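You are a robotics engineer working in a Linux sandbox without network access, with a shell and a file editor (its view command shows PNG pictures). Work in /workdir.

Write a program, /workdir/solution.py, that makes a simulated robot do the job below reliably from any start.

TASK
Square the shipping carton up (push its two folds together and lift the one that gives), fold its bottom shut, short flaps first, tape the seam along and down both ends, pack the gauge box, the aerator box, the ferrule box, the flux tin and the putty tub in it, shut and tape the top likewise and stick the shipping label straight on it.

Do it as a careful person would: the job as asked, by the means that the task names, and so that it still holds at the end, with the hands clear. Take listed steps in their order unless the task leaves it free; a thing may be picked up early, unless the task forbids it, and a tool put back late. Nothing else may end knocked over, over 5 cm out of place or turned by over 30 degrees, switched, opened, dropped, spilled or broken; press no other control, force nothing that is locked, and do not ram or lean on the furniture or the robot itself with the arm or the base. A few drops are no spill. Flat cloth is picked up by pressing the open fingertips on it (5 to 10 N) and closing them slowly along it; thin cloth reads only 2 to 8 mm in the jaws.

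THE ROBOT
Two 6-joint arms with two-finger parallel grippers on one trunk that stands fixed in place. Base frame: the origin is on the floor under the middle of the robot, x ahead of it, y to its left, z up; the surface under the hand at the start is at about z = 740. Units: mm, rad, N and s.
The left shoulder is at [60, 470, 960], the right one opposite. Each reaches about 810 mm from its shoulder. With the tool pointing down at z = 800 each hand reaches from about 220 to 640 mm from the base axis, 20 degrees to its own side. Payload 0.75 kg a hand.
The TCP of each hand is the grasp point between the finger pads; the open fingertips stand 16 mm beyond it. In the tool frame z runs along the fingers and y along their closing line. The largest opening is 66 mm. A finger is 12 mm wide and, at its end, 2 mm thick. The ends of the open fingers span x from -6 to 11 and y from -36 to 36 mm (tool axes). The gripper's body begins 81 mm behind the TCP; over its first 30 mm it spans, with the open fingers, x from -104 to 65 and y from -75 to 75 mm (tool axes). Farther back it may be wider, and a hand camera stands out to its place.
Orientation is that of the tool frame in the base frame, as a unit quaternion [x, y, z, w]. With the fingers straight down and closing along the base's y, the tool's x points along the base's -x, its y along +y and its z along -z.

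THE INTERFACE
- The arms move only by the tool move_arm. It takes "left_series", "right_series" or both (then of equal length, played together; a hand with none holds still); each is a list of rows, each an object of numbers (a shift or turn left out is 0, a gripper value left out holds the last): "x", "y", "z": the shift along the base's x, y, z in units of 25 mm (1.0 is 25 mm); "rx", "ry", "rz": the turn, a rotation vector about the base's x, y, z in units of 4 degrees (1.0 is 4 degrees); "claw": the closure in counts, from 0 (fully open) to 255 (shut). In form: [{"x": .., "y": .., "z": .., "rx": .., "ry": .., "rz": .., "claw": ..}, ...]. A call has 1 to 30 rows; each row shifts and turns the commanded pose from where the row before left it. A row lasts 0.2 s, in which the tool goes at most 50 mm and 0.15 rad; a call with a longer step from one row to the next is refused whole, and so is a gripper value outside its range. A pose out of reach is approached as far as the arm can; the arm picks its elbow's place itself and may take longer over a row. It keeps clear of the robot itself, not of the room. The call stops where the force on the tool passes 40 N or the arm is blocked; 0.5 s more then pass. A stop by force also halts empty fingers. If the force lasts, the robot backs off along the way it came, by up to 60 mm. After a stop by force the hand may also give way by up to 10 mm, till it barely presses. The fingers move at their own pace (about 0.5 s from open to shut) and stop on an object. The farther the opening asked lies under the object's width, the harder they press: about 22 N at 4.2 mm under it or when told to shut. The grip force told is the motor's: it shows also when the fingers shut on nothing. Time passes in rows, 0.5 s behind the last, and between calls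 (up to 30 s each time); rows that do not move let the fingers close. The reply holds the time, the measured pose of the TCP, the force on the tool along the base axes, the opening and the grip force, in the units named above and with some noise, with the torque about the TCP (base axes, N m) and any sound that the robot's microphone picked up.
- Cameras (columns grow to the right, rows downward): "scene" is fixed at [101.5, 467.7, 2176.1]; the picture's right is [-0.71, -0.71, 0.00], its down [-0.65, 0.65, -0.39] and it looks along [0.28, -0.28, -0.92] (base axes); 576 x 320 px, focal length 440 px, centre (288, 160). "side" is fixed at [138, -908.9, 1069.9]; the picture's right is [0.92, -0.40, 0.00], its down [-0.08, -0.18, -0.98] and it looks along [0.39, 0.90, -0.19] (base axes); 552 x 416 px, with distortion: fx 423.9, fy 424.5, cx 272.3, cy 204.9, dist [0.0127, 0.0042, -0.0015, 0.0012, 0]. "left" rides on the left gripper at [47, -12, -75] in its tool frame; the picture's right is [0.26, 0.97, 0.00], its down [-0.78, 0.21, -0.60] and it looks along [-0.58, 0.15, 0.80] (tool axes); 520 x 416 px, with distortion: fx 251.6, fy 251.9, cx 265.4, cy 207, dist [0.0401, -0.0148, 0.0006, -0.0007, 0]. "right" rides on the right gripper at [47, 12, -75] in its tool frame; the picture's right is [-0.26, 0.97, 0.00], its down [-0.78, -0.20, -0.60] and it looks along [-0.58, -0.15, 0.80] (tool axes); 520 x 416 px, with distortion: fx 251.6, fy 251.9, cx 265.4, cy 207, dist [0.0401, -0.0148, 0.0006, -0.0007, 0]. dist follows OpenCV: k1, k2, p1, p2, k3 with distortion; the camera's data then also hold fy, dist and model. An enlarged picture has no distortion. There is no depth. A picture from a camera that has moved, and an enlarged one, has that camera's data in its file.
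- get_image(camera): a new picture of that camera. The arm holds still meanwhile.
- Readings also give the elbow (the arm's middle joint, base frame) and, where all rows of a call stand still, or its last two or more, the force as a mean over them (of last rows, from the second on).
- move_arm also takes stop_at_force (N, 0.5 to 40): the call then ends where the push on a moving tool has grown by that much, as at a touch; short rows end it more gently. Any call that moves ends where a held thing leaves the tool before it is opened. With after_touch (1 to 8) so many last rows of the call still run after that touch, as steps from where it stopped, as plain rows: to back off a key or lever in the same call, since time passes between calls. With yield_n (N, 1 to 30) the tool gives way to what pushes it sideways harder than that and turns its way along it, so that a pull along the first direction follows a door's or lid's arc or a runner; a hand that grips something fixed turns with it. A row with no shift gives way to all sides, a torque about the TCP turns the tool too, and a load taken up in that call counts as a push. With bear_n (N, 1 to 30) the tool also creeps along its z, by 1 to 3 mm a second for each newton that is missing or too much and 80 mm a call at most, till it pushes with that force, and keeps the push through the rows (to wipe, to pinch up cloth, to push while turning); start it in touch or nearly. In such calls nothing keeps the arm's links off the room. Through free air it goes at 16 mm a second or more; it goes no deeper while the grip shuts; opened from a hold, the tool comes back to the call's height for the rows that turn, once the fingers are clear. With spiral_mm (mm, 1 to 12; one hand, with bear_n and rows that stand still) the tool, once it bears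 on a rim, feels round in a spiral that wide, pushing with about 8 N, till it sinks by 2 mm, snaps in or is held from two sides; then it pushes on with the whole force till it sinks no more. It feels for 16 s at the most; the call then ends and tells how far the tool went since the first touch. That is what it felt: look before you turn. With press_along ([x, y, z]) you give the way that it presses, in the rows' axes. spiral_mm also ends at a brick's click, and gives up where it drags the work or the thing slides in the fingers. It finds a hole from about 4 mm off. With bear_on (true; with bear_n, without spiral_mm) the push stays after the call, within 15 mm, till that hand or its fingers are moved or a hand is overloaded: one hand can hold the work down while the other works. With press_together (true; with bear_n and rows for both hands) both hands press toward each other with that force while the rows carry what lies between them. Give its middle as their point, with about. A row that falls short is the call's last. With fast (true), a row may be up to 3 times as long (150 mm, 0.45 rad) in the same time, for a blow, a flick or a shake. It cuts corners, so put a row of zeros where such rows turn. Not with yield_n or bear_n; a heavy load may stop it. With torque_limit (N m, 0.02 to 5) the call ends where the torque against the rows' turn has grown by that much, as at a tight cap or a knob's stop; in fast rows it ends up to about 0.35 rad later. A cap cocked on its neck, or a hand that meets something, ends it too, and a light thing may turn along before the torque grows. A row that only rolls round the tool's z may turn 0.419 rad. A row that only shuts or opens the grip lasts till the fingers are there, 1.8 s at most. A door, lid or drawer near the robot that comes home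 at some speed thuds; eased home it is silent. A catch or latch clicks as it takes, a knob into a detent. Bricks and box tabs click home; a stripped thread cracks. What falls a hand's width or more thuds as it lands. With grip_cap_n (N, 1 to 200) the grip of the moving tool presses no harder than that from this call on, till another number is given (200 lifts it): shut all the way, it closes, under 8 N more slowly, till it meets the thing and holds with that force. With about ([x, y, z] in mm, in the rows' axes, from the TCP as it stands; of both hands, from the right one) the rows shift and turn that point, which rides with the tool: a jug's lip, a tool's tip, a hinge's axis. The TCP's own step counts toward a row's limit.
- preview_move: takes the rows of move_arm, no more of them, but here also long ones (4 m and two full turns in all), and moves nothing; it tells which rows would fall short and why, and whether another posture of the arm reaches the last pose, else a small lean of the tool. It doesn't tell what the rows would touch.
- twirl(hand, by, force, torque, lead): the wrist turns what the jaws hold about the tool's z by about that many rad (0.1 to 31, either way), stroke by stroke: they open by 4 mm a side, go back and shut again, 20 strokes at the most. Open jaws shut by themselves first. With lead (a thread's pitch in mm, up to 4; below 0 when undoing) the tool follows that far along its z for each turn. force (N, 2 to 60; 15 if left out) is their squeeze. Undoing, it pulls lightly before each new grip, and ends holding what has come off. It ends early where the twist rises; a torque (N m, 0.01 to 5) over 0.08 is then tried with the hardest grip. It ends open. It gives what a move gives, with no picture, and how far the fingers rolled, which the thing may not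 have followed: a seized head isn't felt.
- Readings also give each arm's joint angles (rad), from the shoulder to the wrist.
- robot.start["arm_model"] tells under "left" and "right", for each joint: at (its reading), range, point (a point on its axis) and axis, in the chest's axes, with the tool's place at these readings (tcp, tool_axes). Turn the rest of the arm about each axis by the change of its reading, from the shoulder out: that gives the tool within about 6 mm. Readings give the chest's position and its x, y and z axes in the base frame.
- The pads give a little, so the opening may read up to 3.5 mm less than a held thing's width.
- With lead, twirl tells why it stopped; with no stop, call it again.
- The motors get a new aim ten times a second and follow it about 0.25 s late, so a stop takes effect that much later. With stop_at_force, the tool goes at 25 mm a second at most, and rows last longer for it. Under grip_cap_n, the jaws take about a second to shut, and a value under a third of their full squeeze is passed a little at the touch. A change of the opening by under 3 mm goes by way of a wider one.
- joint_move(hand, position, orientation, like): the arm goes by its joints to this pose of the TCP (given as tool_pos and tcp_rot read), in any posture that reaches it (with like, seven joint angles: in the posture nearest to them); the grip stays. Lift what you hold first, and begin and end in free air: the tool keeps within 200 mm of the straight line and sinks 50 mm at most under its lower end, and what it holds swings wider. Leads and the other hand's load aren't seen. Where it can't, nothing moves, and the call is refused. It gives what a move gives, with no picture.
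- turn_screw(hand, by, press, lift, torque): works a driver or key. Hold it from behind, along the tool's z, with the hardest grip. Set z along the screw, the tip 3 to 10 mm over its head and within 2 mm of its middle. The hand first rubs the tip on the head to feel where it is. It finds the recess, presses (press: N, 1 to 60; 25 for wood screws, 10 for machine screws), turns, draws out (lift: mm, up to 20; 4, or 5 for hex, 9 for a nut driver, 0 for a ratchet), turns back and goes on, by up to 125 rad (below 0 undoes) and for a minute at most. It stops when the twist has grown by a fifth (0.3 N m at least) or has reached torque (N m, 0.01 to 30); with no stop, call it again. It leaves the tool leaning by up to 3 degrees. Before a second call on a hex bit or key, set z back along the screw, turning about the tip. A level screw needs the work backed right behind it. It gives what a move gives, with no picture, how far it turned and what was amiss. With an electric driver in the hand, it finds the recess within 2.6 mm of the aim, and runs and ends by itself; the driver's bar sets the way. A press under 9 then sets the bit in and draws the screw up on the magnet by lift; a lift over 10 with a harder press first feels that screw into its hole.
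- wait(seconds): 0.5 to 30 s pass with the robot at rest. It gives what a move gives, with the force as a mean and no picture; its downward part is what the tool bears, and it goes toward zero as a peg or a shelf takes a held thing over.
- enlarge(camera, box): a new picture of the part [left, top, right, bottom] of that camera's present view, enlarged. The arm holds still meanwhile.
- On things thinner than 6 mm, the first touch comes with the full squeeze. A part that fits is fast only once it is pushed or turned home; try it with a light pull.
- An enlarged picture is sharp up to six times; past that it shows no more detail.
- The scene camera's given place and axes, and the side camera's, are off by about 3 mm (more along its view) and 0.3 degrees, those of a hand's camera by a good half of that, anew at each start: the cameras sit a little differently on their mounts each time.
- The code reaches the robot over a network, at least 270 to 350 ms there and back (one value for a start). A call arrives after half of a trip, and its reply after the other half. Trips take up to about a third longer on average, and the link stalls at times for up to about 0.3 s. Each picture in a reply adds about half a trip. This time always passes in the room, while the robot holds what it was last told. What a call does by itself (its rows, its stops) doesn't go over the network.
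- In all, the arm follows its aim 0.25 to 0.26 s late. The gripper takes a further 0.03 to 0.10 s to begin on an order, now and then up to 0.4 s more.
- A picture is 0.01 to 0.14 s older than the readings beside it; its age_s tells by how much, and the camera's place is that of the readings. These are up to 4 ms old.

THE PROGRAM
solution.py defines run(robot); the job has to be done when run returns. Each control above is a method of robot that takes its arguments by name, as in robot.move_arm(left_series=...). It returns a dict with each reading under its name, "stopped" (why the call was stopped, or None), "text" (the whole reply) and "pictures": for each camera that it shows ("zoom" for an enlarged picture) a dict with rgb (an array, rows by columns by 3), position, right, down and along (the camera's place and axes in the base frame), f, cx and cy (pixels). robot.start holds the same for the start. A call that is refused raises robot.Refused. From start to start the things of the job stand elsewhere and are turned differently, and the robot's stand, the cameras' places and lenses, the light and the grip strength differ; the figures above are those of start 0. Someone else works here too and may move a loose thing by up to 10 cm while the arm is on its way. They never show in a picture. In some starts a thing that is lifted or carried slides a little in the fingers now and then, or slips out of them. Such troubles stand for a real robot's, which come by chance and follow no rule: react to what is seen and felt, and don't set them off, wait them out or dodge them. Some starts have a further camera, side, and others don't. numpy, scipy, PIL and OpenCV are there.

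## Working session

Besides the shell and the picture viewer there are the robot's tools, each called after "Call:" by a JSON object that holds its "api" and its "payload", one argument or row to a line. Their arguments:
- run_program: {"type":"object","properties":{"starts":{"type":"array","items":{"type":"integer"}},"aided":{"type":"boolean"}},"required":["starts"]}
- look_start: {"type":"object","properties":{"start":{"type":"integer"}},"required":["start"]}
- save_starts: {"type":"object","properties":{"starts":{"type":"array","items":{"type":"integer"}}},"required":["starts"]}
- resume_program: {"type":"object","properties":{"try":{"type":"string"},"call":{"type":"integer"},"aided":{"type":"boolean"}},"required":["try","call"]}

Start 0 reads:
t: 0.0
left_tool_pos: [377.6, 295.1, 989.2]
left_tcp_rot: [0.001, 1.0, 0.005, -0.007]
left_contact_force: [0.0, 0.1, 0.4]
left_torque: [-0.03, 0.0, 0.01]
left_gripper_width: 65.8
left_finger_force: 0.1
left_joint angles: [0.504, 0.049, 0.0, 1.751, -0.002, 1.361, 0.503]
left_elbow: [127.6, 434.1, 1255.9]
right_tool_pos: [286.2, -29.7, 1058.4]
right_tcp_rot: [-0.004, 1.0, -0.01, -0.005]
right_contact_force: [-0.2, 0.3, -0.1]
right_torque: [0.01, 0.04, -0.02]
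right_gripper_width: 66.2
right_finger_force: 0.1
right_joint angles: [1.096, 0.555, 0.0, 0.764, 0.0, 1.845, 1.087]
right_elbow: [156.0, -286.1, 1182.7]
chest position: [0.1, -0.1, 960.1]
chest axes: [[1.0, 0.0, 0.0], [0.0, 1.0, 0.0], [0.0, 0.0, 1.0]]
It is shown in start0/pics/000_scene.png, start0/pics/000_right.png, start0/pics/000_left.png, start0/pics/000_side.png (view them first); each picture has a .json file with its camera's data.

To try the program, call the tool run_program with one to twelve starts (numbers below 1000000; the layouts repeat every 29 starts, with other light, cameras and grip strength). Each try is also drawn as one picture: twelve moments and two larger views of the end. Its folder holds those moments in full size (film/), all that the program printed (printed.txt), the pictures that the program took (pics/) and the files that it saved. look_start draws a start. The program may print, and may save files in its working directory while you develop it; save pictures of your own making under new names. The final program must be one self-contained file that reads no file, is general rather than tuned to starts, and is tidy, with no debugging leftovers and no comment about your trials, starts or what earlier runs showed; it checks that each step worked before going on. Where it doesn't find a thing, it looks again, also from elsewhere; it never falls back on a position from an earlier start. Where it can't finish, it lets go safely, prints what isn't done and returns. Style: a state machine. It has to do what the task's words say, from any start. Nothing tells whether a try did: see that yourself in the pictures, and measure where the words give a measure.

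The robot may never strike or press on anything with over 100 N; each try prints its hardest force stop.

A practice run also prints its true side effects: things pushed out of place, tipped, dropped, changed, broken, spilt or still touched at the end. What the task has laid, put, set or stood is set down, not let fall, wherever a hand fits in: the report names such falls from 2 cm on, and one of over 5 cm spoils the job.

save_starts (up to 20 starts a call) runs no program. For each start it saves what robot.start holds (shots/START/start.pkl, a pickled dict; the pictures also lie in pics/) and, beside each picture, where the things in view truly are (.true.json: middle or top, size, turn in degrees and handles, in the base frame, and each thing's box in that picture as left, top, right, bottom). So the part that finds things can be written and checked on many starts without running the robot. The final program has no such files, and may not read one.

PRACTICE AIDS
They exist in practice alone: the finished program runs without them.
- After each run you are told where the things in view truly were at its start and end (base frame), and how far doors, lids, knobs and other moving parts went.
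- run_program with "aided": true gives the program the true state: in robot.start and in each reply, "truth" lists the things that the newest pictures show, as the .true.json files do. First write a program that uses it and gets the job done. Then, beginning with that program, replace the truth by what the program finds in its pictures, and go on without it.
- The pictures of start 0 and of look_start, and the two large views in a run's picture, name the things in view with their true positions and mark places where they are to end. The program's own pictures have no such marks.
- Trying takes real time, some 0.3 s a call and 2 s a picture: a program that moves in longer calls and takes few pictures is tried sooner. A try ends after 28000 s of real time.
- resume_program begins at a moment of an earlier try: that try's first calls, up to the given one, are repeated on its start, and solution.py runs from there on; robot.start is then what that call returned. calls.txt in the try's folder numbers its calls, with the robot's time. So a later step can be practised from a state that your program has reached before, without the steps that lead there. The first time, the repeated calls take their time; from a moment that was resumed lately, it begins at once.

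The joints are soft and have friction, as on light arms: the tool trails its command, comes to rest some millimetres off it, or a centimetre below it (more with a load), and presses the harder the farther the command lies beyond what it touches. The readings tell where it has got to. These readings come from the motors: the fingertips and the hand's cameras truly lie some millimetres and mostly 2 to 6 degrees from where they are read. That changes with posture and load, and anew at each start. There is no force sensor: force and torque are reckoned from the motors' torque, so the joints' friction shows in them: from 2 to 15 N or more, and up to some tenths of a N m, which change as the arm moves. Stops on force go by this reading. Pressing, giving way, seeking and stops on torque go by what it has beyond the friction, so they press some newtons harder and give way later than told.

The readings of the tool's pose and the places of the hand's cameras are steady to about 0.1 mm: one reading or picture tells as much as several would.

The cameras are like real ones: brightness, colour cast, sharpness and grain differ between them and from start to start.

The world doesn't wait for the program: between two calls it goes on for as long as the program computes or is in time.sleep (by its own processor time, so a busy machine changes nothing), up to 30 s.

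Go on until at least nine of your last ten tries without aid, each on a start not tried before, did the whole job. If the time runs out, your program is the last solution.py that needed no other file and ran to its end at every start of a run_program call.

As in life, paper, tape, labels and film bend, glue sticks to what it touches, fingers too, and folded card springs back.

```bash
cd /workdir; ls -laR . | head -50; cat start0/pics/*.json; nproc; free -g; python3 -V; pip list 2>/dev/null
```

```text
.:
total 16
drwxr-xr-x  4 agent agent 4096 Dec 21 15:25 .
drwxr-xr-x 22 root  root  4096 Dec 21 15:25 ..
drwxr-xr-x  2 agent agent 4096 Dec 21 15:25 pics
drwxr-xr-x  3 agent agent 4096 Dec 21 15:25 start0

./pics:
total 8
drwxr-xr-x 2 agent agent 4096 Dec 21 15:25 .
drwxr-xr-x 4 agent agent 4096 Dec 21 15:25 ..

./start0:
total 12
drwxr-xr-x 3 agent agent 4096 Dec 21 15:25 .
drwxr-xr-x 4 agent agent 4096 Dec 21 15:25 ..
drwxr-xr-x 2 agent agent 4096 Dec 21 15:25 pics

./start0/pics:
total 1120
drwxr-xr-x 2 agent agent   4096 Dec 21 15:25 .
drwxr-xr-x 3 agent agent   4096 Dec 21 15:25 ..
-rw-r--r-- 1 agent agent    274 Jan  1  1970 000_left.json
-rw-r--r-- 1 agent agent 266097 Jan  1  1970 000_left.png
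-rw-r--r-- 1 agent agent    273 Jan  1  1970 000_right.json
-rw-r--r-- 1 agent agent 274374 Jan  1  1970 000_right.png
-rw-r--r-- 1 agent agent    195 Jan  1  1970 000_scene.json
-rw-r--r-- 1 agent agent 271327 Jan  1  1970 000_scene.png
-rw-r--r-- 1 agent agent    273 Jan  1  1970 000_side.json
-rw-r--r-- 1 agent agent 305834 Jan  1  1970 000_side.png
{"position": [330.7, 281.2, 1065.1], "right": [-0.253, 0.9674, 0.0123], "down": [0.7838, 0.1975, 0.5888], "along": [0.5671, 0.1587, -0.8082], "f": 251.6, "cx": 265.4, "cy": 207.0, "fy": 251.9, "dist": [0.0401, -0.0148, 0.0006, -0.0007, 0], "model": "radial", "age_s": 0.027}{"position": [239.9, -16.5, 1133.7], "right": [0.249, 0.9683, -0.022], "down": [0.7822, -0.1877, 0.594], "along": [0.571, -0.1652, -0.8042], "f": 251.6, "cx": 265.4, "cy": 207.0, "fy": 251.9, "dist": [0.0401, -0.0148, 0.0006, -0.0007, 0], "model": "radial", "age_s": 0.056}{"position": [101.5, 467.7, 2176.1], "right": [-0.7085, -0.7057, 0.0], "down": [-0.6493, 0.6518, -0.3919], "along": [0.2766, -0.2777, -0.92], "f": 439.6, "cx": 288.0, "cy": 160.0, "age_s": 0.038}{"position": [138.0, -908.9, 1069.9], "right": [0.9165, -0.4001, 0.0], "down": [-0.0777, -0.1779, -0.981], "along": [0.3925, 0.899, -0.1941], "f": 423.9, "cx": 272.3, "cy": 204.9, "fy": 424.5, "dist": [0.0127, 0.0042, -0.0015, 0.0012, 0], "model": "radial", "age_s": 0.038}2
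               total        used        free      shared  buff/cache   available
Mem:               3           0           3           0           0           3
Swap:              0           0           0
Python 3.13.15
```

View /workdir/start0/pics/000_scene.png

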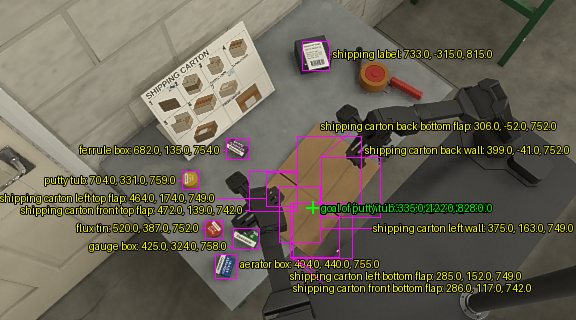

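View /workdir/start0/pics/000_side.png

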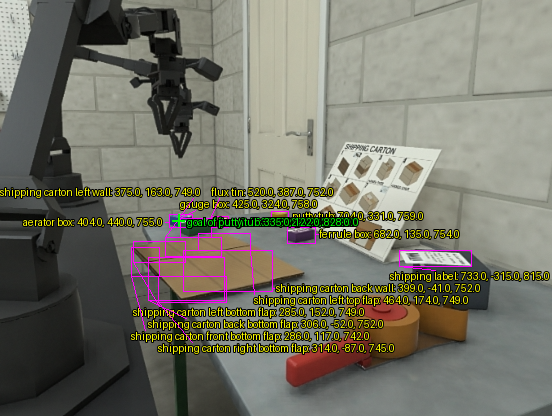

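View /workdir/start0/pics/000_left.png

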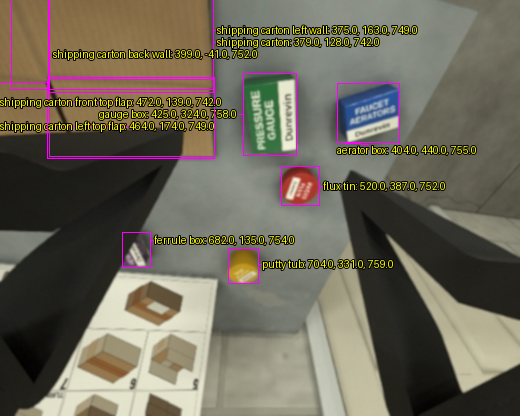

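View /workdir/start0/pics/000_right.png

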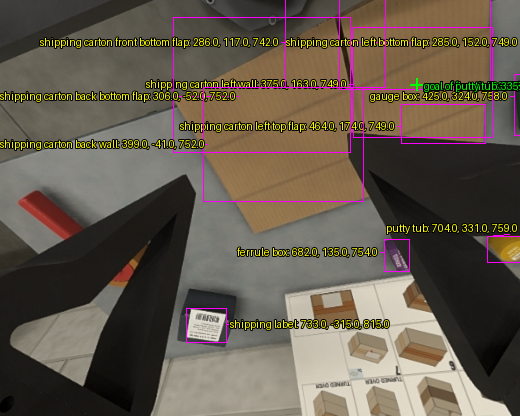

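Call:
{"api": "save_starts", "payload": {
  "starts": [0,1,2,3,4,5,6,7,8,9,10,11,12,13,14,15,16,17,18,19]
}}

```text
shots/0: start.pkl, pics/000_scene.true.json, pics/000_right.true.json, pics/000_left.true.json, pics/000_side.true.json
shots/1: start.pkl, pics/000_scene.true.json, pics/000_right.true.json, pics/000_left.true.json, pics/000_side.true.json
shots/2: start.pkl, pics/000_scene.true.json, pics/000_right.true.json, pics/000_left.true.json, pics/000_side.true.json
shots/3: start.pkl, pics/000_scene.true.json, pics/000_right.true.json, pics/000_left.true.json, pics/000_side.true.json
shots/4: start.pkl, pics/000_scene.true.json, pics/000_right.true.json, pics/000_left.true.json, pics/000_side.true.json
shots/5: start.pkl, pics/000_scene.true.json, pics/000_right.true.json, pics/000_left.true.json, pics/000_side.true.json
shots/6: start.pkl, pics/000_scene.true.json, pics/000_right.true.json, pics/000_left.true.json, pics/000_side.true.json
shots/7: start.pkl, pics/000_scene.true.json, pics/000_right.true.json, pics/000_left.true.json, pics/000_side.true.json
shots/8: start.pkl, pics/000_scene.true.json, pics/000_right.true.json, pics/000_left.true.json, pics/000_side.true.json
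shots/9: start.pkl, pics/000_scene.true.json, pics/000_right.true.json, pics/000_left.true.json, pics/000_side.true.json
shots/10: start.pkl, pics/000_scene.true.json, pics/000_right.true.json, pics/000_left.true.json, pics/000_side.true.json
shots/11: start.pkl, pics/000_scene.true.json, pics/000_right.true.json, pics/000_left.true.json, pics/000_side.true.json
shots/12: start.pkl, pics/000_scene.true.json, pics/000_right.true.json, pics/000_left.true.json, pics/000_side.true.json
shots/13: start.pkl, pics/000_scene.true.json, pics/000_right.true.json, pics/000_left.true.json, pics/000_side.true.json
shots/14: start.pkl, pics/000_scene.true.json, pics/000_right.true.json, pics/000_left.true.json, pics/000_side.true.json
shots/15: start.pkl, pics/000_scene.true.json, pics/000_right.true.json, pics/000_left.true.json, pics/000_side.true.json
shots/16: start.pkl, pics/000_scene.true.json, pics/000_right.true.json, pics/000_left.true.json, pics/000_side.true.json
shots/17: start.pkl, pics/000_scene.true.json, pics/000_right.true.json, pics/000_left.true.json, pics/000_side.true.json
shots/18: start.pkl, pics/000_scene.true.json, pics/000_right.true.json, pics/000_left.true.json, pics/000_side.true.json
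shots/19: start.pkl, pics/000_scene.true.json, pics/000_right.true.json, pics/000_left.true.json, pics/000_side.true.json
```

```bash
cd /workdir; ls -R shots | head -40; ls pics | head; python3 -c "
import numpy, scipy, cv2, PIL; print(numpy.__version__, scipy.__version__, cv2.__version__, PIL.__version__)"; python3 -c "import matplotlib" ; python3 -c "import mujoco"
```

```text
shots:
0
1
10
11
12
13
14
15
16
17
18
19
2
3
4
5
6
7
8
9

shots/0:
pics
start.pkl

shots/0/pics:
000_left.json
000_left.png
000_left.true.json
000_right.json
000_right.png
000_right.true.json
000_scene.json
000_scene.png
000_scene.true.json
000_side.json
000_side.png
000_side.true.json

2.3.5 1.16.1 4.12.0 12.3.0Traceback (most recent call last):
  File "<string>", line 1, in <module>
    import matplotlib
ModuleNotFoundError: No module named 'matplotlib'
```

```bash
cd /workdir; cat shots/0/pics/000_scene.true.json; echo; python3 -c "
import pickle
s=pickle.load(open('shots/0/start.pkl','rb'))
for k,v in s.items():
    if k=='pictures':
        for c,p in v.items(): print(c,{a:(b if a!='rgb' else b.shape) for a,b in p.items()})
    else: print(k,v)
"
```

```text
{"time_s": 0.0, "things": [{"name": "shipping carton", "centre": [379.0, 128.0, 742.0], "size": [240.0, 101.0, 4.0], "yaw": -83.0, "tilt": 0, "foot_top_z": [740.0, 743.0]}, {"name": "gauge box", "centre": [425.0, 324.0, 758.0], "size": [78.0, 54.0, 36.0], "yaw": -163.0, "tilt": 0, "foot_top_z": [740.0, 776.0], "box": [233, 228, 259, 249]}, {"name": "shipping carton inside", "top": [335.0, 122.0, 828.0], "size": [228.0, 158.0], "yaw": -83.0}, {"name": "aerator box", "centre": [404.0, 440.0, 755.0], "size": [60.0, 45.0, 30.0], "yaw": 118.0, "tilt": 0, "foot_top_z": [740.0, 770.0], "box": [215, 254, 236, 278]}, {"name": "ferrule box",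 "centre": [682.0, 135.0, 754.0], "size": [70.0, 40.0, 28.0], "yaw": -167.0, "tilt": 0, "foot_top_z": [740.0, 768.0], "box": [226, 138, 249, 159]}, {"name": "flux tin", "centre": [520.0, 387.0, 752.0], "size": [54.0, 54.0, 24.0], "yaw": -3.0, "tilt": 0, "foot_top_z": [740.0, 764.0], "box": [205, 220, 223, 238]}, {"name": "putty tub", "centre": [704.0, 331.0, 759.0], "size": [54.0, 54.0, 38.0], "yaw": 142.0, "tilt": 0, "foot_top_z": [740.0, 778.0], "box": [182, 171, 199, 189]}, {"name": "shipping label", "centre": [733.0, -315.0, 815.0], "size": [76.0, 114.0, 0.0], "yaw": -121.0, "tilt": 0, "foot_top_z": [814.0, 816.0], "box": [302, 41, 329, 70]}, {"name": "shipping carton left wall", "centre": [375.0, 163.0, 749.0], "moves": "turns", "axis": [-0.99, -0.12, 0.0], "pivot": [385.0, 78.0, 750.0], "now": 2.0, "shut_open": [90.0, 0.0], "box": [279, 186, 320, 242]}, {"name": "shipping carton left top flap", "centre": [464.0, 174.0, 749.0], "handles": [[498.0, 178.0, 749.0]], "moves": "turns", "axis": [-0.12, 0.99, -0.03], "pivot": [421.0, 168.0, 749.0], "now": 0.0, "shut_open": [90.0, 0.0], "box": [266, 172, 297, 206]}, {"name": "shipping carton left bottom flap", "centre": [285.0, 152.0, 749.0], "handles": [[254.0, 120.0, 750.0]], "moves": "turns", "axis": [0.12, -0.99, 0.03], "pivot": [328.0, 157.0, 749.0], "now": 0.0, "shut_open": [90.0, 0.0], "box": [290, 203, 339, 257]}, {"name": "shipping carton front top flap", "centre": [472.0, 139.0, 742.0], "handles": [[506.0, 144.0, 742.0]], "moves": "turns", "axis": [0.12, -0.99, 0.0], "pivot": [429.0, 134.0, 742.0], "now": 0.0, "shut_open": [90.0, 0.0], "box": [249, 171, 297, 211]}, {"name": "shipping carton back bottom flap", "centre": [306.0, -52.0, 752.0], "handles": [[277.0, -95.0, 752.0]], "moves": "turns", "axis": [0.12, -0.99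, 0.0], "pivot": [349.0, -47.0, 752.0], "now": 0.0, "shut_open": [90.0, 0.0], "box": [321, 157, 380, 217]}, {"name": "shipping carton front bottom flap", "centre": [286.0, 117.0, 742.0], "handles": [[246.0, 151.0, 742.0]], "moves": "turns", "axis": [-0.12, 0.99, 0.0], "pivot": [329.0, 122.0, 742.0], "now": 0.0, "shut_open": [90.0, 0.0], "box": [293, 203, 352, 258]}, {"name": "shipping carton right bottom flap", "centre": [314.0, -87.0, 745.0], "handles": [[277.0, -64.0, 744.0]], "moves": "turns", "axis": [-0.12, 0.99, -0.03], "pivot": [357.0, -81.0, 745.0], "now": -0.0, "shut_open": [90.0, 0.0]}, {"name": "shipping carton back wall", "centre": [399.0, -41.0, 752.0], "moves": "turns", "axis": [-0.99, -0.12, 0.0], "pivot": [414.0, -160.0, 750.0], "now": 178.0, "shut_open": [90.0, 0.0], "box": [297, 136, 361, 203]}]}
stopped None
text t: 0.0
left_tool_pos: [377.6, 295.1, 989.2]
left_tcp_rot: [0.001, 1.0, 0.005, -0.007]
left_contact_force: [0.0, 0.1, 0.4]
left_torque: [-0.03, 0.0, 0.01]
left_gripper_width: 65.8
left_finger_force: 0.1
left_joint angles: [0.504, 0.049, 0.0, 1.751, -0.002, 1.361, 0.503]
left_elbow: [127.6, 434.1, 1255.9]
right_tool_pos: [286.2, -29.7, 1058.4]
right_tcp_rot: [-0.004, 1.0, -0.01, -0.005]
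right_contact_force: [-0.2, 0.3, -0.1]
right_torque: [0.01, 0.04, -0.02]
right_gripper_width: 66.2
right_finger_force: 0.1
right_joint angles: [1.096, 0.555, 0.0, 0.764, 0.0, 1.845, 1.087]
right_elbow: [156.0, -286.1, 1182.7]
chest position: [0.1, -0.1, 960.1]
chest axes: [[1.0, 0.0, 0.0], [0.0, 1.0, 0.0], [0.0, 0.0, 1.0]]
t 0.0
left_tool_pos [377.6, 295.1, 989.2]
left_tcp_rot [0.001, 1.0, 0.005, -0.007]
left_contact_force [0.0, 0.1, 0.4]
left_torque [-0.03, 0.0, 0.01]
left_gripper_width 65.8
left_finger_force 0.1
left_joint angles [0.504, 0.049, 0.0, 1.751, -0.002, 1.361, 0.503]
left_elbow [127.6, 434.1, 1255.9]
right_tool_pos [286.2, -29.7, 1058.4]
right_tcp_rot [-0.004, 1.0, -0.01, -0.005]
right_contact_force [-0.2, 0.3, -0.1]
right_torque [0.01, 0.04, -0.02]
right_gripper_width 66.2
right_finger_force 0.1
right_joint angles [1.096, 0.555, 0.0, 0.764, 0.0, 1.845, 1.087]
right_elbow [156.0, -286.1, 1182.7]
chest position [0.1, -0.1, 960.1]
chest axes [[1.0, 0.0, 0.0], [0.0, 1.0, 0.0], [0.0, 0.0, 1.0]]
scene {'position': array([ 101.5,  467.7, 2176.1]), 'right': array([-0.7085, -0.7057,  0.    ]), 'down': array([-0.6493,  0.6518, -0.3919]), 'along': array([ 0.2766, -0.2777, -0.92  ]), 'f': 439.6, 'cx': 288.0, 'cy': 160.0, 'age_s': 0.038, 'rgb': (320, 576, 3)}
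right {'position': array([ 239.9,  -16.5, 1133.7]), 'right': array([ 0.249 ,  0.9683, -0.022 ]), 'down': array([ 0.7822, -0.1877,  0.594 ]), 'along': array([ 0.571 , -0.1652, -0.8042]), 'f': 251.6, 'cx': 265.4, 'cy': 207.0, 'fy': 251.9, 'dist': array([ 0.0401, -0.0148,  0.0006, -0.0007,  0.    ]), 'model': 'radial', 'age_s': 0.056, 'rgb': (416, 520, 3)}
left {'position': array([ 330.7,  281.2, 1065.1]), 'right': array([-0.253 ,  0.9674,  0.0123]), 'down': array([0.7838, 0.1975, 0.5888]), 'along': array([ 0.5671,  0.1587, -0.8082]), 'f': 251.6, 'cx': 265.4, 'cy': 207.0, 'fy': 251.9, 'dist': array([ 0.0401, -0.0148,  0.0006, -0.0007,  0.    ]), 'model': 'radial', 'age_s': 0.027, 'rgb': (416, 520, 3)}
side {'position': array([ 138. , -908.9, 1069.9]), 'right': array([ 0.9165, -0.4001,  0.    ]), 'down': array([-0.0777, -0.1779, -0.981 ]), 'along': array([ 0.3925,  0.899 , -0.1941]), 'f': 423.9, 'cx': 272.3, 'cy': 204.9, 'fy': 424.5, 'dist': array([ 0.0127,  0.0042, -0.0015,  0.0012,  0.    ]), 'model': 'radial', 'age_s': 0.038, 'rgb': (416, 552, 3)}
arm_model {'left': {'at': [0.50492, 0.048, 0.0, 1.75109, -0.00209, 1.36048, 0.50283], 'range': [[-3.05433, 3.05433], [-1.81514, 1.22173], [0.0, 0.0], [0.03491, 3.10669], [-3.05433, 3.05433], [-1.8326, 2.19911], [-3.05433, 3.05433]], 'point': [[60.0, 470.0, -48.0], [60.0, 470.0, 0.0], [60.0, 470.0, 0.0], [124.7, 434.3, 296.8], [295.2, 340.0, 251.5], [380.4, 292.9, 228.9], [378.9, 294.0, 124.2]], 'axis': [[0.0, 0.0, -1.0], [0.4837, 0.8752, 0.0], [0.0, 0.0, 0.0], [0.4837, 0.8752, 0.0], [-0.8525, 0.4712, 0.2263], [0.4842, 0.875, 0.0021], [0.0148, -0.0105, 0.9998]], 'slides': [False, False, False, False, False, False, False], 'tcp': [377.5, 295.0, 29.2], 'tool_axes': [[-0.9999, 0.0017, 0.014], [0.0019, 0.9999, 0.0105], [-0.014, 0.0105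, -0.9998]]}, 'right': {'at': [1.09589, 0.55554, 0.0, 0.76393, 0.0007, 1.84446, 1.08734], 'range': [[-3.05433, 3.05433], [-1.81514, 1.22173], [0.0, 0.0], [0.03491, 3.10669], [-3.05433, 3.05433], [-1.8326, 2.19911], [-3.05433, 3.05433]], 'point': [[60.0, -470.0, -48.1], [60.0, -470.0, 0.0], [60.0, -470.0, 0.0], [155.5, -284.3, 223.5], [244.1, -112.0, 273.2], [288.3, -25.9, 298.1], [287.2, -27.9, 193.4]], 'axis': [[0.0, 0.0, 1.0], [-0.8893, 0.4573, 0.0], [0.0, 0.0, 0.0], [-0.8893, 0.4573, 0.0], [0.4429, 0.8614, 0.2487], [-0.8894, 0.4571, 0.0006], [-0.0107, -0.0195, -0.9998]], 'slides': [False, False, False, False, False, False, False], 'tcp': [286.3, -29.8, 98.4], 'tool_axes': [[-0.9999, -0.0078, 0.0101], [-0.008, 0.9998, -0.0194], [-0.0099, -0.0195, -0.9998]]}}
```

Call:
{"api": "save_starts", "payload": {
  "starts": [20,21,22,23,24,25,26,27,28]
}}

```text
shots/20: start.pkl, pics/000_scene.true.json, pics/000_right.true.json, pics/000_left.true.json, pics/000_side.true.json
shots/21: start.pkl, pics/000_scene.true.json, pics/000_right.true.json, pics/000_left.true.json, pics/000_side.true.json
shots/22: start.pkl, pics/000_scene.true.json, pics/000_right.true.json, pics/000_left.true.json, pics/000_side.true.json
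shots/23: start.pkl, pics/000_scene.true.json, pics/000_right.true.json, pics/000_left.true.json, pics/000_side.true.json
shots/24: start.pkl, pics/000_scene.true.json, pics/000_right.true.json, pics/000_left.true.json, pics/000_side.true.json
shots/25: start.pkl, pics/000_scene.true.json, pics/000_right.true.json, pics/000_left.true.json, pics/000_side.true.json
shots/26: start.pkl, pics/000_scene.true.json, pics/000_right.true.json, pics/000_left.true.json, pics/000_side.true.json
shots/27: start.pkl, pics/000_scene.true.json, pics/000_right.true.json, pics/000_left.true.json, pics/000_side.true.json
shots/28: start.pkl, pics/000_scene.true.json, pics/000_right.true.json, pics/000_left.true.json, pics/000_side.true.json
```

```bash
cd /workdir; cat > t_look.py <<'E'
import pickle, json, numpy as np
from PIL import Image
ims=[]
for i in range(29):
    s=pickle.load(open(f'shots/{i}/start.pkl','rb'))
    ims.append(s['pictures']['scene']['rgb'])
    T={}
    for c in s['pictures']:
        for t in json.load(open(f'shots/{i}/pics/000_{c}.true.json'))['things']: T[t['name']]=t
    print(i, list(s['pictures']), s['pictures']['scene']['position'], s['pictures']['scene']['f'], s['pictures']['scene']['rgb'].shape, s['left_tool_pos'], s['right_tool_pos'],s['chest position'])
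    for n,t in T.items():
        if 'moves' not in t: print('    ',n,t.get('centre',t.get('top')),t['size'],t['yaw'])
for k in range(3):
    sub=ims[k*12:(k+1)*12]
    W=Image.new('RGB',(576*3,320*4))
    for j,im in enumerate(sub): W.paste(Image.fromarray(im),((j%3)*576,(j//3)*320))
    W.save(f'm{k}.png')
E
python3 t_look.py
```

```text
0 ['scene', 'right', 'left', 'side'] [ 101.5  467.7 2176.1] 439.6 (320, 576, 3) [377.6, 295.1, 989.2] [286.2, -29.7, 1058.4] [0.1, -0.1, 960.1]
     shipping carton [379.0, 128.0, 742.0] [240.0, 101.0, 4.0] -83.0
     gauge box [425.0, 324.0, 758.0] [78.0, 54.0, 36.0] -163.0
     shipping carton inside [335.0, 122.0, 828.0] [228.0, 158.0] -83.0
     aerator box [404.0, 440.0, 755.0] [60.0, 45.0, 30.0] 118.0
     ferrule box [682.0, 135.0, 754.0] [70.0, 40.0, 28.0] -167.0
     flux tin [520.0, 387.0, 752.0] [54.0, 54.0, 24.0] -3.0
     putty tub [704.0, 331.0, 759.0] [54.0, 54.0, 38.0] 142.0
     shipping label [733.0, -315.0, 815.0] [76.0, 114.0, 0.0] -121.0
1 ['scene', 'right', 'left', 'side'] [ 336.  -379.4 1816.1] 405.6 (320, 576, 3) [338.9, 99.6, 986.7] [305.5, -178.2, 1080.2] [0.2, -0.2, 960.1]
     shipping carton [436.0, -150.0, 742.0] [240.0, 101.0, 4.0] -62.0
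     gauge box [580.0, 297.0, 758.0] [78.0, 54.0, 36.0] -95.0
     shipping carton inside [397.0, -171.0, 828.0] [228.0, 158.0] -62.0
     aerator box [397.0, 50.0, 755.0] [60.0, 45.0, 30.0] -95.0
     ferrule box [575.0, 39.0, 754.0] [70.0, 40.0, 28.0] 124.0
     flux tin [665.0, 182.0, 752.0] [54.0, 54.0, 24.0] 111.0
     putty tub [486.0, 147.0, 759.0] [54.0, 54.0, 38.0] 10.0
     shipping label [740.0, -405.0, 815.0] [76.0, 114.0, 0.0] -86.0
2 ['scene', 'right', 'left', 'side'] [ -32.2    4.4 2162.9] 439.6 (320, 576, 3) [317.5, 156.7, 1034.4] [383.1, -163.1, 971.4] [0.1, -0.0, 959.8]
     shipping carton [432.0, -112.0, 742.0] [240.0, 101.0, 4.0] -66.0
     gauge box [388.0, 145.0, 758.0] [78.0, 54.0, 36.0] 128.0
     shipping carton inside [392.0, -131.0, 828.0] [228.0, 158.0] -66.0
     aerator box [390.0, 324.0, 755.0] [60.0, 45.0, 30.0] 160.0
     ferrule box [617.0, 134.0, 754.0] [70.0, 40.0, 28.0] -163.0
     flux tin [497.0, 313.0, 752.0] [54.0, 54.0, 24.0] -87.0
     putty tub [528.0, 186.0, 759.0] [54.0, 54.0, 38.0] -20.0
     shipping label [685.0, -446.0, 815.0] [76.0, 114.0, 0.0] -101.0
3 ['scene', 'right', 'left', 'side'] [ 173.   131.3 1832.9] 398.3 (320, 576, 3) [445.0, 396.1, 1046.0] [281.5, -57.5, 949.3] [-0.1, 0.1, 959.9]
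     shipping carton [452.0, 60.0, 742.0] [240.0, 101.0, 4.0] -105.0
     gauge box [454.0, 269.0, 758.0] [78.0, 54.0, 36.0] -134.0
     shipping carton inside [409.0, 72.0, 828.0] [228.0, 158.0] -105.0
     aerator box [305.0, 434.0, 755.0] [60.0, 45.0, 30.0] 174.0
     ferrule box [653.0, 153.0, 754.0] [70.0, 40.0, 28.0] 51.0
     flux tin [407.0, 416.0, 752.0] [54.0, 54.0, 24.0] 152.0
     putty tub [514.0, 388.0, 759.0] [54.0, 54.0, 38.0] 75.0
     shipping label [682.0, -294.0, 815.0] [76.0, 114.0, 0.0] -99.0
4 ['scene', 'right', 'left', 'side'] [ 213.9   86.3 1893. ] 345.8 (320, 576, 3) [379.7, 244.6, 974.8] [341.9, -83.4, 992.6] [0.0, -0.1, 959.9]
     shipping carton [445.0, -24.0, 742.0] [240.0, 101.0, 4.0] -98.0
     gauge box [410.0, 257.0, 758.0] [78.0, 54.0, 36.0] -125.0
     shipping carton inside [401.0, -18.0, 828.0] [228.0, 158.0] -98.0
     aerator box [541.0, 210.0, 755.0] [60.0, 45.0, 30.0] 96.0
     ferrule box [617.0, 213.0, 754.0] [70.0, 40.0, 28.0] -108.0
     flux tin [386.0, 354.0, 752.0] [54.0, 54.0, 24.0] 176.0
     putty tub [562.0, 388.0, 759.0] [54.0, 54.0, 38.0] 41.0
     shipping label [764.0, -389.0, 815.0] [76.0, 114.0, 0.0] -72.0
5 ['scene', 'right', 'left', 'side'] [ 257.2  -54.3 1900.1] 370.9 (320, 576, 3) [368.7, 196.5, 1001.4] [282.8, -56.6, 1042.1] [-0.2, -0.1, 960.0]
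     shipping carton [386.0, -5.0, 742.0] [240.0, 101.0, 4.0] -81.0
     gauge box [640.0, 77.0, 758.0] [78.0, 54.0, 36.0] 161.0
     shipping carton inside [342.0, -12.0, 828.0] [228.0, 158.0] -81.0
     aerator box [339.0, 270.0, 755.0] [60.0, 45.0, 30.0] 48.0
     ferrule box [490.0, 203.0, 754.0] [70.0, 40.0, 28.0] 148.0
     flux tin [441.0, 348.0, 752.0] [54.0, 54.0, 24.0] 111.0
     putty tub [606.0, 197.0, 759.0] [54.0, 54.0, 38.0] 171.0
     shipping label [670.0, -406.0, 815.0] [76.0, 114.0, 0.0] -64.0
6 ['scene', 'right', 'left', 'side'] [ 166.4   -8.7 1880.6] 439.6 (320, 576, 3) [370.9, 284.7, 1020.0] [287.3, 4.0, 993.9] [-0.1, 0.0, 960.1]
     shipping carton [425.0, 85.0, 742.0] [240.0, 101.0, 4.0] -90.0
     gauge box [303.0, 319.0, 758.0] [78.0, 54.0, 36.0] -156.0
     shipping carton inside [380.0, 85.0, 828.0] [228.0, 158.0] -90.0
     aerator box [304.0, 497.0, 755.0] [60.0, 45.0, 30.0] 56.0
     ferrule box [638.0, 124.0, 754.0] [70.0, 40.0, 28.0] -123.0
     flux tin [430.0, 446.0, 752.0] [54.0, 54.0, 24.0] 71.0
     putty tub [513.0, 296.0, 759.0] [54.0, 54.0, 38.0] 10.0
     shipping label [645.0, -275.0, 815.0] [76.0, 114.0, 0.0] -90.0
7 ['scene', 'right', 'left', 'side'] [ -11.5  303.3 2149.5] 439.6 (320, 576, 3) [347.1, 279.3, 1021.2] [346.1, -64.7, 1015.5] [-0.0, 0.1, 960.0]
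     shipping carton [475.0, 35.0, 742.0] [240.0, 101.0, 4.0] -90.0
     gauge box [387.0, 424.0, 758.0] [78.0, 54.0, 36.0] 47.0
     shipping carton inside [430.0, 35.0, 828.0] [228.0, 158.0] -90.0
     aerator box [664.0, 185.0, 755.0] [60.0, 45.0, 30.0] -111.0
     ferrule box [496.0, 188.0, 754.0] [70.0, 40.0, 28.0] 176.0
     flux tin [501.0, 453.0, 752.0] [54.0, 54.0, 24.0] 144.0
     putty tub [329.0, 314.0, 759.0] [54.0, 54.0, 38.0] 79.0
     shipping label [695.0, -325.0, 815.0] [76.0, 114.0, 0.0] -90.0
8 ['scene', 'right', 'left', 'side'] [ 233.    85.7 1861.7] 377.9 (320, 576, 3) [323.1, 144.0, 1043.1] [379.2, -174.4, 981.2] [-0.2, -0.0, 959.9]
     shipping carton [478.0, -64.0, 742.0] [240.0, 101.0, 4.0] -100.0
     gauge box [413.0, 167.0, 758.0] [78.0, 54.0, 36.0] -170.0
     shipping carton inside [434.0, -56.0, 828.0] [228.0, 158.0] -100.0
     aerator box [431.0, 379.0, 755.0] [60.0, 45.0, 30.0] -165.0
     ferrule box [511.0, 271.0, 754.0] [70.0, 40.0, 28.0] 96.0
     flux tin [609.0, 277.0, 752.0] [54.0, 54.0, 24.0] -147.0
     putty tub [645.0, 174.0, 759.0] [54.0, 54.0, 38.0] 98.0
     shipping label [708.0, -382.0, 815.0] [76.0, 114.0, 0.0] -86.0
9 ['scene', 'right', 'left', 'side'] [ 253.2   30.2 1884.4] 368.5 (320, 576, 3) [319.2, 150.8, 1012.8] [315.6, -159.3, 1075.6] [0.1, 0.0, 959.8]
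     shipping carton [414.0, -94.0, 742.0] [240.0, 101.0, 4.0] -96.0
     gauge box [512.0, 193.0, 758.0] [78.0, 54.0, 36.0] 1.0
     shipping carton inside [370.0, -89.0, 828.0] [228.0, 158.0] -96.0
     aerator box [374.0, 309.0, 755.0] [60.0, 45.0, 30.0] 62.0
     ferrule box [340.0, 104.0, 754.0] [70.0, 40.0, 28.0] 164.0
     flux tin [611.0, -72.0, 752.0] [54.0, 54.0, 24.0] -44.0
     putty tub [505.0, 292.0, 759.0] [54.0, 54.0, 38.0] -85.0
     shipping label [676.0, -456.0, 815.0] [76.0, 114.0, 0.0] -104.0
10 ['scene', 'right', 'left', 'side'] [ 429.7  -51.6 1963.5] 265.2 (320, 576, 3) [323.0, 144.3, 1018.3] [348.2, -690.9, 1044.1] [0.0, -0.1, 960.1]
     shipping carton [425.0, -15.0, 742.0] [240.0, 101.0, 4.0] -90.0
     gauge box [327.0, 349.0, 758.0] [78.0, 54.0, 36.0] 58.0
     shipping carton inside [380.0, -15.0, 828.0] [228.0, 158.0] -90.0
     aerator box [602.0, 144.0, 755.0] [60.0, 45.0, 30.0] -162.0
     ferrule box [319.0, 196.0, 754.0] [70.0, 40.0, 28.0] 95.0
     flux tin [473.0, 355.0, 752.0] [54.0, 54.0, 24.0] -165.0
     putty tub [606.0, -27.0, 759.0] [54.0, 54.0, 38.0] 12.0
     shipping label [645.0, -375.0, 815.0] [76.0, 114.0, 0.0] -90.0
     red tape gun [444.0, -491.0, 769.0] [307.0, 125.0, 58.0] 10.0
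11 ['scene', 'right', 'left', 'side'] [  88.6  -55.3 2173.2] 439.6 (320, 576, 3) [357.8, 216.3, 1066.9] [276.6, -81.9, 1046.2] [0.0, -0.0, 960.0]
     shipping carton [456.0, -42.0, 742.0] [240.0, 101.0, 4.0] -118.0
     gauge box [390.0, 207.0, 758.0] [78.0, 54.0, 36.0] 63.0
     shipping carton inside [417.0, -21.0, 828.0] [228.0, 158.0] -118.0
     aerator box [433.0, 336.0, 755.0] [60.0, 45.0, 30.0] -32.0
     ferrule box [336.0, 312.0, 754.0] [70.0, 40.0, 28.0] -98.0
     flux tin [633.0, 78.0, 752.0] [54.0, 54.0, 24.0] 6.0
     putty tub [628.0, 190.0, 759.0] [54.0, 54.0, 38.0] -92.0
     shipping label [680.0, -358.0, 815.0] [76.0, 114.0, 0.0] -102.0
12 ['scene', 'right', 'left', 'side'] [ 125.6  284.2 2170.6] 435.8 (320, 576, 3) [301.6, 186.1, 1079.4] [331.2, -122.0, 978.5] [0.1, 0.1, 960.2]
     shipping carton [383.0, -56.0, 742.0] [240.0, 101.0, 4.0] -64.0
     gauge box [390.0, 231.0, 758.0] [78.0, 54.0, 36.0] -116.0
     shipping carton inside [343.0, -76.0, 828.0] [228.0, 158.0] -64.0
     aerator box [499.0, 333.0, 755.0] [60.0, 45.0, 30.0] 77.0
     ferrule box [611.0, 237.0, 754.0] [70.0, 40.0, 28.0] 39.0
     flux tin [353.0, 342.0, 752.0] [54.0, 54.0, 24.0] 116.0
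     putty tub [484.0, 213.0, 759.0] [54.0, 54.0, 38.0] -154.0
     shipping label [718.0, -409.0, 815.0] [76.0, 114.0, 0.0] -83.0
13 ['scene', 'right', 'left', 'side'] [ 707.1   64.6 1855.1] 424.3 (320, 576, 3) [399.2, 377.1, 1044.4] [342.5, -80.0, 978.1] [0.1, 0.0, 960.1]
     shipping carton [406.0, 24.0, 742.0] [240.0, 101.0, 4.0] -78.0
     gauge box [325.0, 267.0, 758.0] [78.0, 54.0, 36.0] 6.0
     shipping carton inside [362.0, 15.0, 828.0] [228.0, 158.0] -78.0
     aerator box [411.0, 349.0, 755.0] [60.0, 45.0, 30.0] 100.0
     ferrule box [449.0, 222.0, 754.0] [70.0, 40.0, 28.0] -36.0
     flux tin [440.0, 432.0, 752.0] [54.0, 54.0, 24.0] 111.0
     putty tub [625.0, 321.0, 759.0] [54.0, 54.0, 38.0] -39.0
     shipping label [704.0, -311.0, 815.0] [76.0, 114.0, 0.0] -95.0
14 ['scene', 'right', 'left', 'side'] [  97.4 -393.3 1852. ] 416.5 (320, 576, 3) [308.7, 173.4, 1072.3] [346.0, -691.5, 999.4] [0.0, 0.1, 959.9]
     shipping carton [439.0, -28.0, 742.0] [240.0, 101.0, 4.0] -108.0
     gauge box [635.0, 246.0, 758.0] [78.0, 54.0, 36.0] -153.0
     shipping carton inside [396.0, -14.0, 828.0] [228.0, 158.0] -108.0
     aerator box [495.0, 185.0, 755.0] [60.0, 45.0, 30.0] -38.0
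     ferrule box [636.0, -88.0, 754.0] [70.0, 40.0, 28.0] 3.0
     flux tin [342.0, 251.0, 752.0] [54.0, 54.0, 24.0] 134.0
     putty tub [498.0, 357.0, 759.0] [54.0, 54.0, 38.0] 68.0
     shipping label [598.0, -273.0, 815.0] [76.0, 114.0, 0.0] -105.0
     red tape gun [444.0, -491.0, 769.0] [307.0, 125.0, 58.0] 10.0
15 ['scene', 'right', 'left', 'side'] [2.2730e+02 1.8000e+00 1.8983e+03] 439.6 (320, 576, 3) [338.6, 246.2, 1054.4] [348.1, -51.5, 1011.8] [0.1, -0.1, 960.1]
     shipping carton [488.0, -7.0, 742.0] [240.0, 101.0, 4.0] -87.0
     gauge box [335.0, 358.0, 758.0] [78.0, 54.0, 36.0] 168.0
     shipping carton inside [443.0, -10.0, 828.0] [228.0, 158.0] -87.0
     aerator box [601.0, 275.0, 755.0] [60.0, 45.0, 30.0] -17.0
     ferrule box [498.0, 234.0, 754.0] [70.0, 40.0, 28.0] 122.0
     flux tin [503.0, 367.0, 752.0] [54.0, 54.0, 24.0] -37.0
     putty tub [379.0, 246.0, 759.0] [54.0, 54.0, 38.0] 8.0
     shipping label [698.0, -391.0, 815.0] [76.0, 114.0, 0.0] -83.0
16 ['scene', 'right', 'left', 'side'] [ 516.7   80.6 1868.5] 305.8 (320, 576, 3) [370.3, 332.5, 1059.5] [346.1, -62.2, 970.5] [-0.1, -0.1, 960.0]
     shipping carton [425.0, 85.0, 742.0] [240.0, 101.0, 4.0] -90.0
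     gauge box [422.0, 314.0, 758.0] [78.0, 54.0, 36.0] -143.0
     shipping carton inside [380.0, 85.0, 828.0] [228.0, 158.0] -90.0
     aerator box [537.0, 458.0, 755.0] [60.0, 45.0, 30.0] 135.0
     ferrule box [648.0, 235.0, 754.0] [70.0, 40.0, 28.0] 143.0
     flux tin [658.0, 333.0, 752.0] [54.0, 54.0, 24.0] 55.0
     putty tub [618.0, 110.0, 759.0] [54.0, 54.0, 38.0] -19.0
     shipping label [645.0, -275.0, 815.0] [76.0, 114.0, 0.0] -90.0
17 ['scene', 'right', 'left', 'side'] [ 105.1  401.9 2224. ] 418.7 (320, 576, 3) [372.6, 349.8, 977.1] [286.1, -30.5, 1057.5] [0.1, -0.0, 959.9]
     shipping carton [480.0, 83.0, 742.0] [240.0, 101.0, 4.0] -94.0
     gauge box [309.0, 357.0, 758.0] [78.0, 54.0, 36.0] -93.0
     shipping carton inside [435.0, 86.0, 828.0] [228.0, 158.0] -94.0
     aerator box [303.0, 449.0, 755.0] [60.0, 45.0, 30.0] 77.0
     ferrule box [445.0, 265.0, 754.0] [70.0, 40.0, 28.0] -148.0
     flux tin [430.0, 487.0, 752.0] [54.0, 54.0, 24.0] -79.0
     putty tub [543.0, 478.0, 759.0] [54.0, 54.0, 38.0] -80.0
     shipping label [706.0, -286.0, 815.0] [76.0, 114.0, 0.0] -68.0
18 ['scene', 'right', 'left', 'side'] [ 213.6  -53.5 1858.3] 439.6 (320, 576, 3) [347.9, 278.0, 1017.4] [279.4, -73.0, 1044.3] [0.1, -0.0, 960.0]
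     shipping carton [465.0, 8.0, 742.0] [240.0, 101.0, 4.0] -96.0
     gauge box [347.0, 232.0, 758.0] [78.0, 54.0, 36.0] -14.0
     shipping carton inside [420.0, 13.0, 828.0] [228.0, 158.0] -96.0
     aerator box [398.0, 384.0, 755.0] [60.0, 45.0, 30.0] -115.0
     ferrule box [450.0, 286.0, 754.0] [70.0, 40.0, 28.0] 101.0
     flux tin [625.0, 279.0, 752.0] [54.0, 54.0, 24.0] -6.0
     putty tub [608.0, 358.0, 759.0] [54.0, 54.0, 38.0] -124.0
     shipping label [695.0, -375.0, 815.0] [76.0, 114.0, 0.0] -90.0
19 ['scene', 'right', 'left', 'side'] [ 297.2    4.2 1926.2] 348.5 (320, 576, 3) [371.7, 189.7, 975.1] [313.9, -162.1, 1039.5] [-0.1, 0.1, 959.9]
     shipping carton [413.0, -105.0, 742.0] [240.0, 101.0, 4.0] -72.0
     gauge box [364.0, 180.0, 758.0] [78.0, 54.0, 36.0] -7.0
     shipping carton inside [370.0, -119.0, 828.0] [228.0, 158.0] -72.0
     aerator box [505.0, 350.0, 755.0] [60.0, 45.0, 30.0] -160.0
     ferrule box [462.0, 106.0, 754.0] [70.0, 40.0, 28.0] -40.0
     flux tin [347.0, 309.0, 752.0] [54.0, 54.0, 24.0] -65.0
     putty tub [494.0, 198.0, 759.0] [54.0, 54.0, 38.0] -161.0
     shipping label [722.0, -446.0, 815.0] [76.0, 114.0, 0.0] -72.0
20 ['scene', 'right', 'left', 'side'] [ 184.5 -134.4 1838.4] 439.6 (320, 576, 3) [359.1, 214.4, 998.1] [327.5, -132.6, 1032.3] [-0.0, 0.1, 960.2]
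     shipping carton [454.0, -73.0, 742.0] [240.0, 101.0, 4.0] -82.0
     gauge box [307.0, 222.0, 758.0] [78.0, 54.0, 36.0] -100.0
     shipping carton inside [410.0, -80.0, 828.0] [228.0, 158.0] -82.0
     aerator box [510.0, 358.0, 755.0] [60.0, 45.0, 30.0] 100.0
     ferrule box [544.0, 136.0, 754.0] [70.0, 40.0, 28.0] 169.0
     flux tin [313.0, 340.0, 752.0] [54.0, 54.0, 24.0] 7.0
     putty tub [397.0, 196.0, 759.0] [54.0, 54.0, 38.0] -144.0
     shipping label [719.0, -355.0, 815.0] [76.0, 114.0, 0.0] -109.0
21 ['scene', 'right', 'left', 'side'] [  73.8  336.7 2145.9] 439.6 (320, 576, 3) [345.9, 235.3, 1077.0] [345.1, -68.9, 1017.6] [0.0, 0.2, 959.9]
     shipping carton [439.0, -49.0, 742.0] [240.0, 101.0, 4.0] -99.0
     gauge box [300.0, 127.0, 758.0] [78.0, 54.0, 36.0] 101.0
     shipping carton inside [395.0, -42.0, 828.0] [228.0, 158.0] -99.0
     aerator box [384.0, 374.0, 755.0] [60.0, 45.0, 30.0] -57.0
     ferrule box [588.0, 353.0, 754.0] [70.0, 40.0, 28.0] 128.0
     flux tin [480.0, 307.0, 752.0] [54.0, 54.0, 24.0] 112.0
     putty tub [452.0, 208.0, 759.0] [54.0, 54.0, 38.0] -151.0
     shipping label [703.0, -366.0, 815.0] [76.0, 114.0, 0.0] -81.0
22 ['scene', 'right', 'left', 'side'] [ -22.6  352.3 2117.1] 439.6 (320, 576, 3) [334.2, 251.6, 1029.1] [349.9, -23.8, 971.8] [0.2, -0.0, 959.9]
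     shipping carton [425.0, 100.0, 742.0] [240.0, 101.0, 4.0] -87.0
     gauge box [403.0, 310.0, 758.0] [78.0, 54.0, 36.0] -20.0
     shipping carton inside [380.0, 97.0, 828.0] [228.0, 158.0] -87.0
     aerator box [434.0, 407.0, 755.0] [60.0, 45.0, 30.0] -100.0
     ferrule box [318.0, 434.0, 754.0] [70.0, 40.0, 28.0] -66.0
     flux tin [612.0, 287.0, 752.0] [54.0, 54.0, 24.0] -71.0
     putty tub [663.0, 98.0, 759.0] [54.0, 54.0, 38.0] -145.0
     shipping label [667.0, -279.0, 815.0] [76.0, 114.0, 0.0] -98.0
23 ['scene', 'right', 'left', 'side'] [ 213.1  124.8 1845.7] 337.3 (320, 576, 3) [320.3, 336.5, 1028.8] [347.5, -50.8, 980.0] [0.0, -0.0, 959.9]
     shipping carton [356.0, 89.0, 742.0] [240.0, 101.0, 4.0] -89.0
     gauge box [394.0, 296.0, 758.0] [78.0, 54.0, 36.0] -87.0
     shipping carton inside [312.0, 88.0, 828.0] [228.0, 158.0] -89.0
     aerator box [321.0, 405.0, 755.0] [60.0, 45.0, 30.0] -92.0
     ferrule box [578.0, 156.0, 754.0] [70.0, 40.0, 28.0] 157.0
     flux tin [444.0, 421.0, 752.0] [54.0, 54.0, 24.0] 8.0
     putty tub [518.0, 237.0, 759.0] [54.0, 54.0, 38.0] 80.0
     shipping label [602.0, -284.0, 815.0] [76.0, 114.0, 0.0] -90.0
24 ['scene', 'right', 'left', 'side'] [ 208.8  160.9 2045.8] 322.1 (320, 576, 3) [339.7, 700.4, 1029.6] [358.3, -213.4, 1011.5] [0.1, -0.0, 959.9]
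     shipping carton [475.0, -115.0, 742.0] [240.0, 101.0, 4.0] -90.0
     gauge box [338.0, 273.0, 758.0] [78.0, 54.0, 36.0] -63.0
     shipping carton inside [430.0, -115.0, 828.0] [228.0, 158.0] -90.0
     aerator box [615.0, 56.0, 755.0] [60.0, 45.0, 30.0] -94.0
     ferrule box [587.0, 252.0, 754.0] [70.0, 40.0, 28.0] -86.0
     flux tin [400.0, 158.0, 752.0] [54.0, 54.0, 24.0] -120.0
     putty tub [670.0, 161.0, 759.0] [54.0, 54.0, 38.0] 61.0
     shipping label [695.0, -475.0, 815.0] [76.0, 114.0, 0.0] -90.0
25 ['scene', 'right', 'left', 'side'] [ 388.5   88.  1939.7] 276.1 (320, 576, 3) [351.0, 226.9, 1070.9] [283.9, -48.7, 1058.1] [0.1, -0.1, 960.0]
     shipping carton [449.0, -13.0, 742.0] [240.0, 101.0, 4.0] -91.0
     gauge box [314.0, 259.0, 758.0] [78.0, 54.0, 36.0] 46.0
     shipping carton inside [404.0, -12.0, 828.0] [228.0, 158.0] -91.0
     aerator box [427.0, 409.0, 755.0] [60.0, 45.0, 30.0] -29.0
     ferrule box [492.0, 221.0, 754.0] [70.0, 40.0, 28.0] -43.0
     flux tin [511.0, 403.0, 752.0] [54.0, 54.0, 24.0] 11.0
     putty tub [589.0, 272.0, 759.0] [54.0, 54.0, 38.0] 51.0
     shipping label [678.0, -400.0, 815.0] [76.0, 114.0, 0.0] -65.0
26 ['scene', 'right', 'left', 'side'] [  82.3  180.8 1841.7] 374.3 (320, 576, 3) [378.4, 233.4, 1001.9] [281.1, -64.6, 1050.3] [0.2, 0.0, 959.9]
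     shipping carton [443.0, 22.0, 742.0] [240.0, 101.0, 4.0] -84.0
     gauge box [318.0, 185.0, 758.0] [78.0, 54.0, 36.0] 18.0
     shipping carton inside [399.0, 17.0, 828.0] [228.0, 158.0] -84.0
     aerator box [291.0, 348.0, 755.0] [60.0, 45.0, 30.0] 81.0
     ferrule box [480.0, 402.0, 754.0] [70.0, 40.0, 28.0] 40.0
     flux tin [379.0, 347.0, 752.0] [54.0, 54.0, 24.0] -10.0
     putty tub [464.0, 222.0, 759.0] [54.0, 54.0, 38.0] 106.0
     shipping label [661.0, -348.0, 815.0] [76.0, 114.0, 0.0] -95.0
27 ['scene', 'right', 'left', 'side'] [ 171.5    9.8 1837.2] 423.7 (320, 576, 3) [383.1, 374.8, 1070.3] [350.6, -18.2, 975.8] [-0.1, 0.1, 959.8]
     shipping carton [475.0, 85.0, 742.0] [240.0, 101.0, 4.0] -90.0
     gauge box [636.0, 384.0, 758.0] [78.0, 54.0, 36.0] -100.0
     shipping carton inside [430.0, 85.0, 828.0] [228.0, 158.0] -90.0
     aerator box [502.0, 259.0, 755.0] [60.0, 45.0, 30.0] 129.0
     ferrule box [669.0, 204.0, 754.0] [70.0, 40.0, 28.0] 46.0
     flux tin [530.0, 353.0, 752.0] [54.0, 54.0, 24.0] -136.0
     putty tub [423.0, 497.0, 759.0] [54.0, 54.0, 38.0] 37.0
     shipping label [695.0, -275.0, 815.0] [76.0, 114.0, 0.0] -90.0
28 ['scene', 'right', 'left', 'side'] [ 212.7   72.  1868.4] 439.6 (320, 576, 3) [425.7, 379.1, 1075.0] [286.5, -12.7, 948.0] [0.1, -0.0, 960.1]
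     shipping carton [448.0, 68.0, 742.0] [240.0, 101.0, 4.0] -83.0
     gauge box [402.0, 351.0, 758.0] [78.0, 54.0, 36.0] 15.0
     shipping carton inside [403.0, 63.0, 828.0] [228.0, 158.0] -83.0
     aerator box [570.0, 261.0, 755.0] [60.0, 45.0, 30.0] 76.0
     ferrule box [585.0, 484.0, 754.0] [70.0, 40.0, 28.0] 163.0
     flux tin [614.0, 121.0, 752.0] [54.0, 54.0, 24.0] 121.0
     putty tub [282.0, 434.0, 759.0] [54.0, 54.0, 38.0] -155.0
     shipping label [674.0, -283.0, 815.0] [76.0, 114.0, 0.0] -72.0
```

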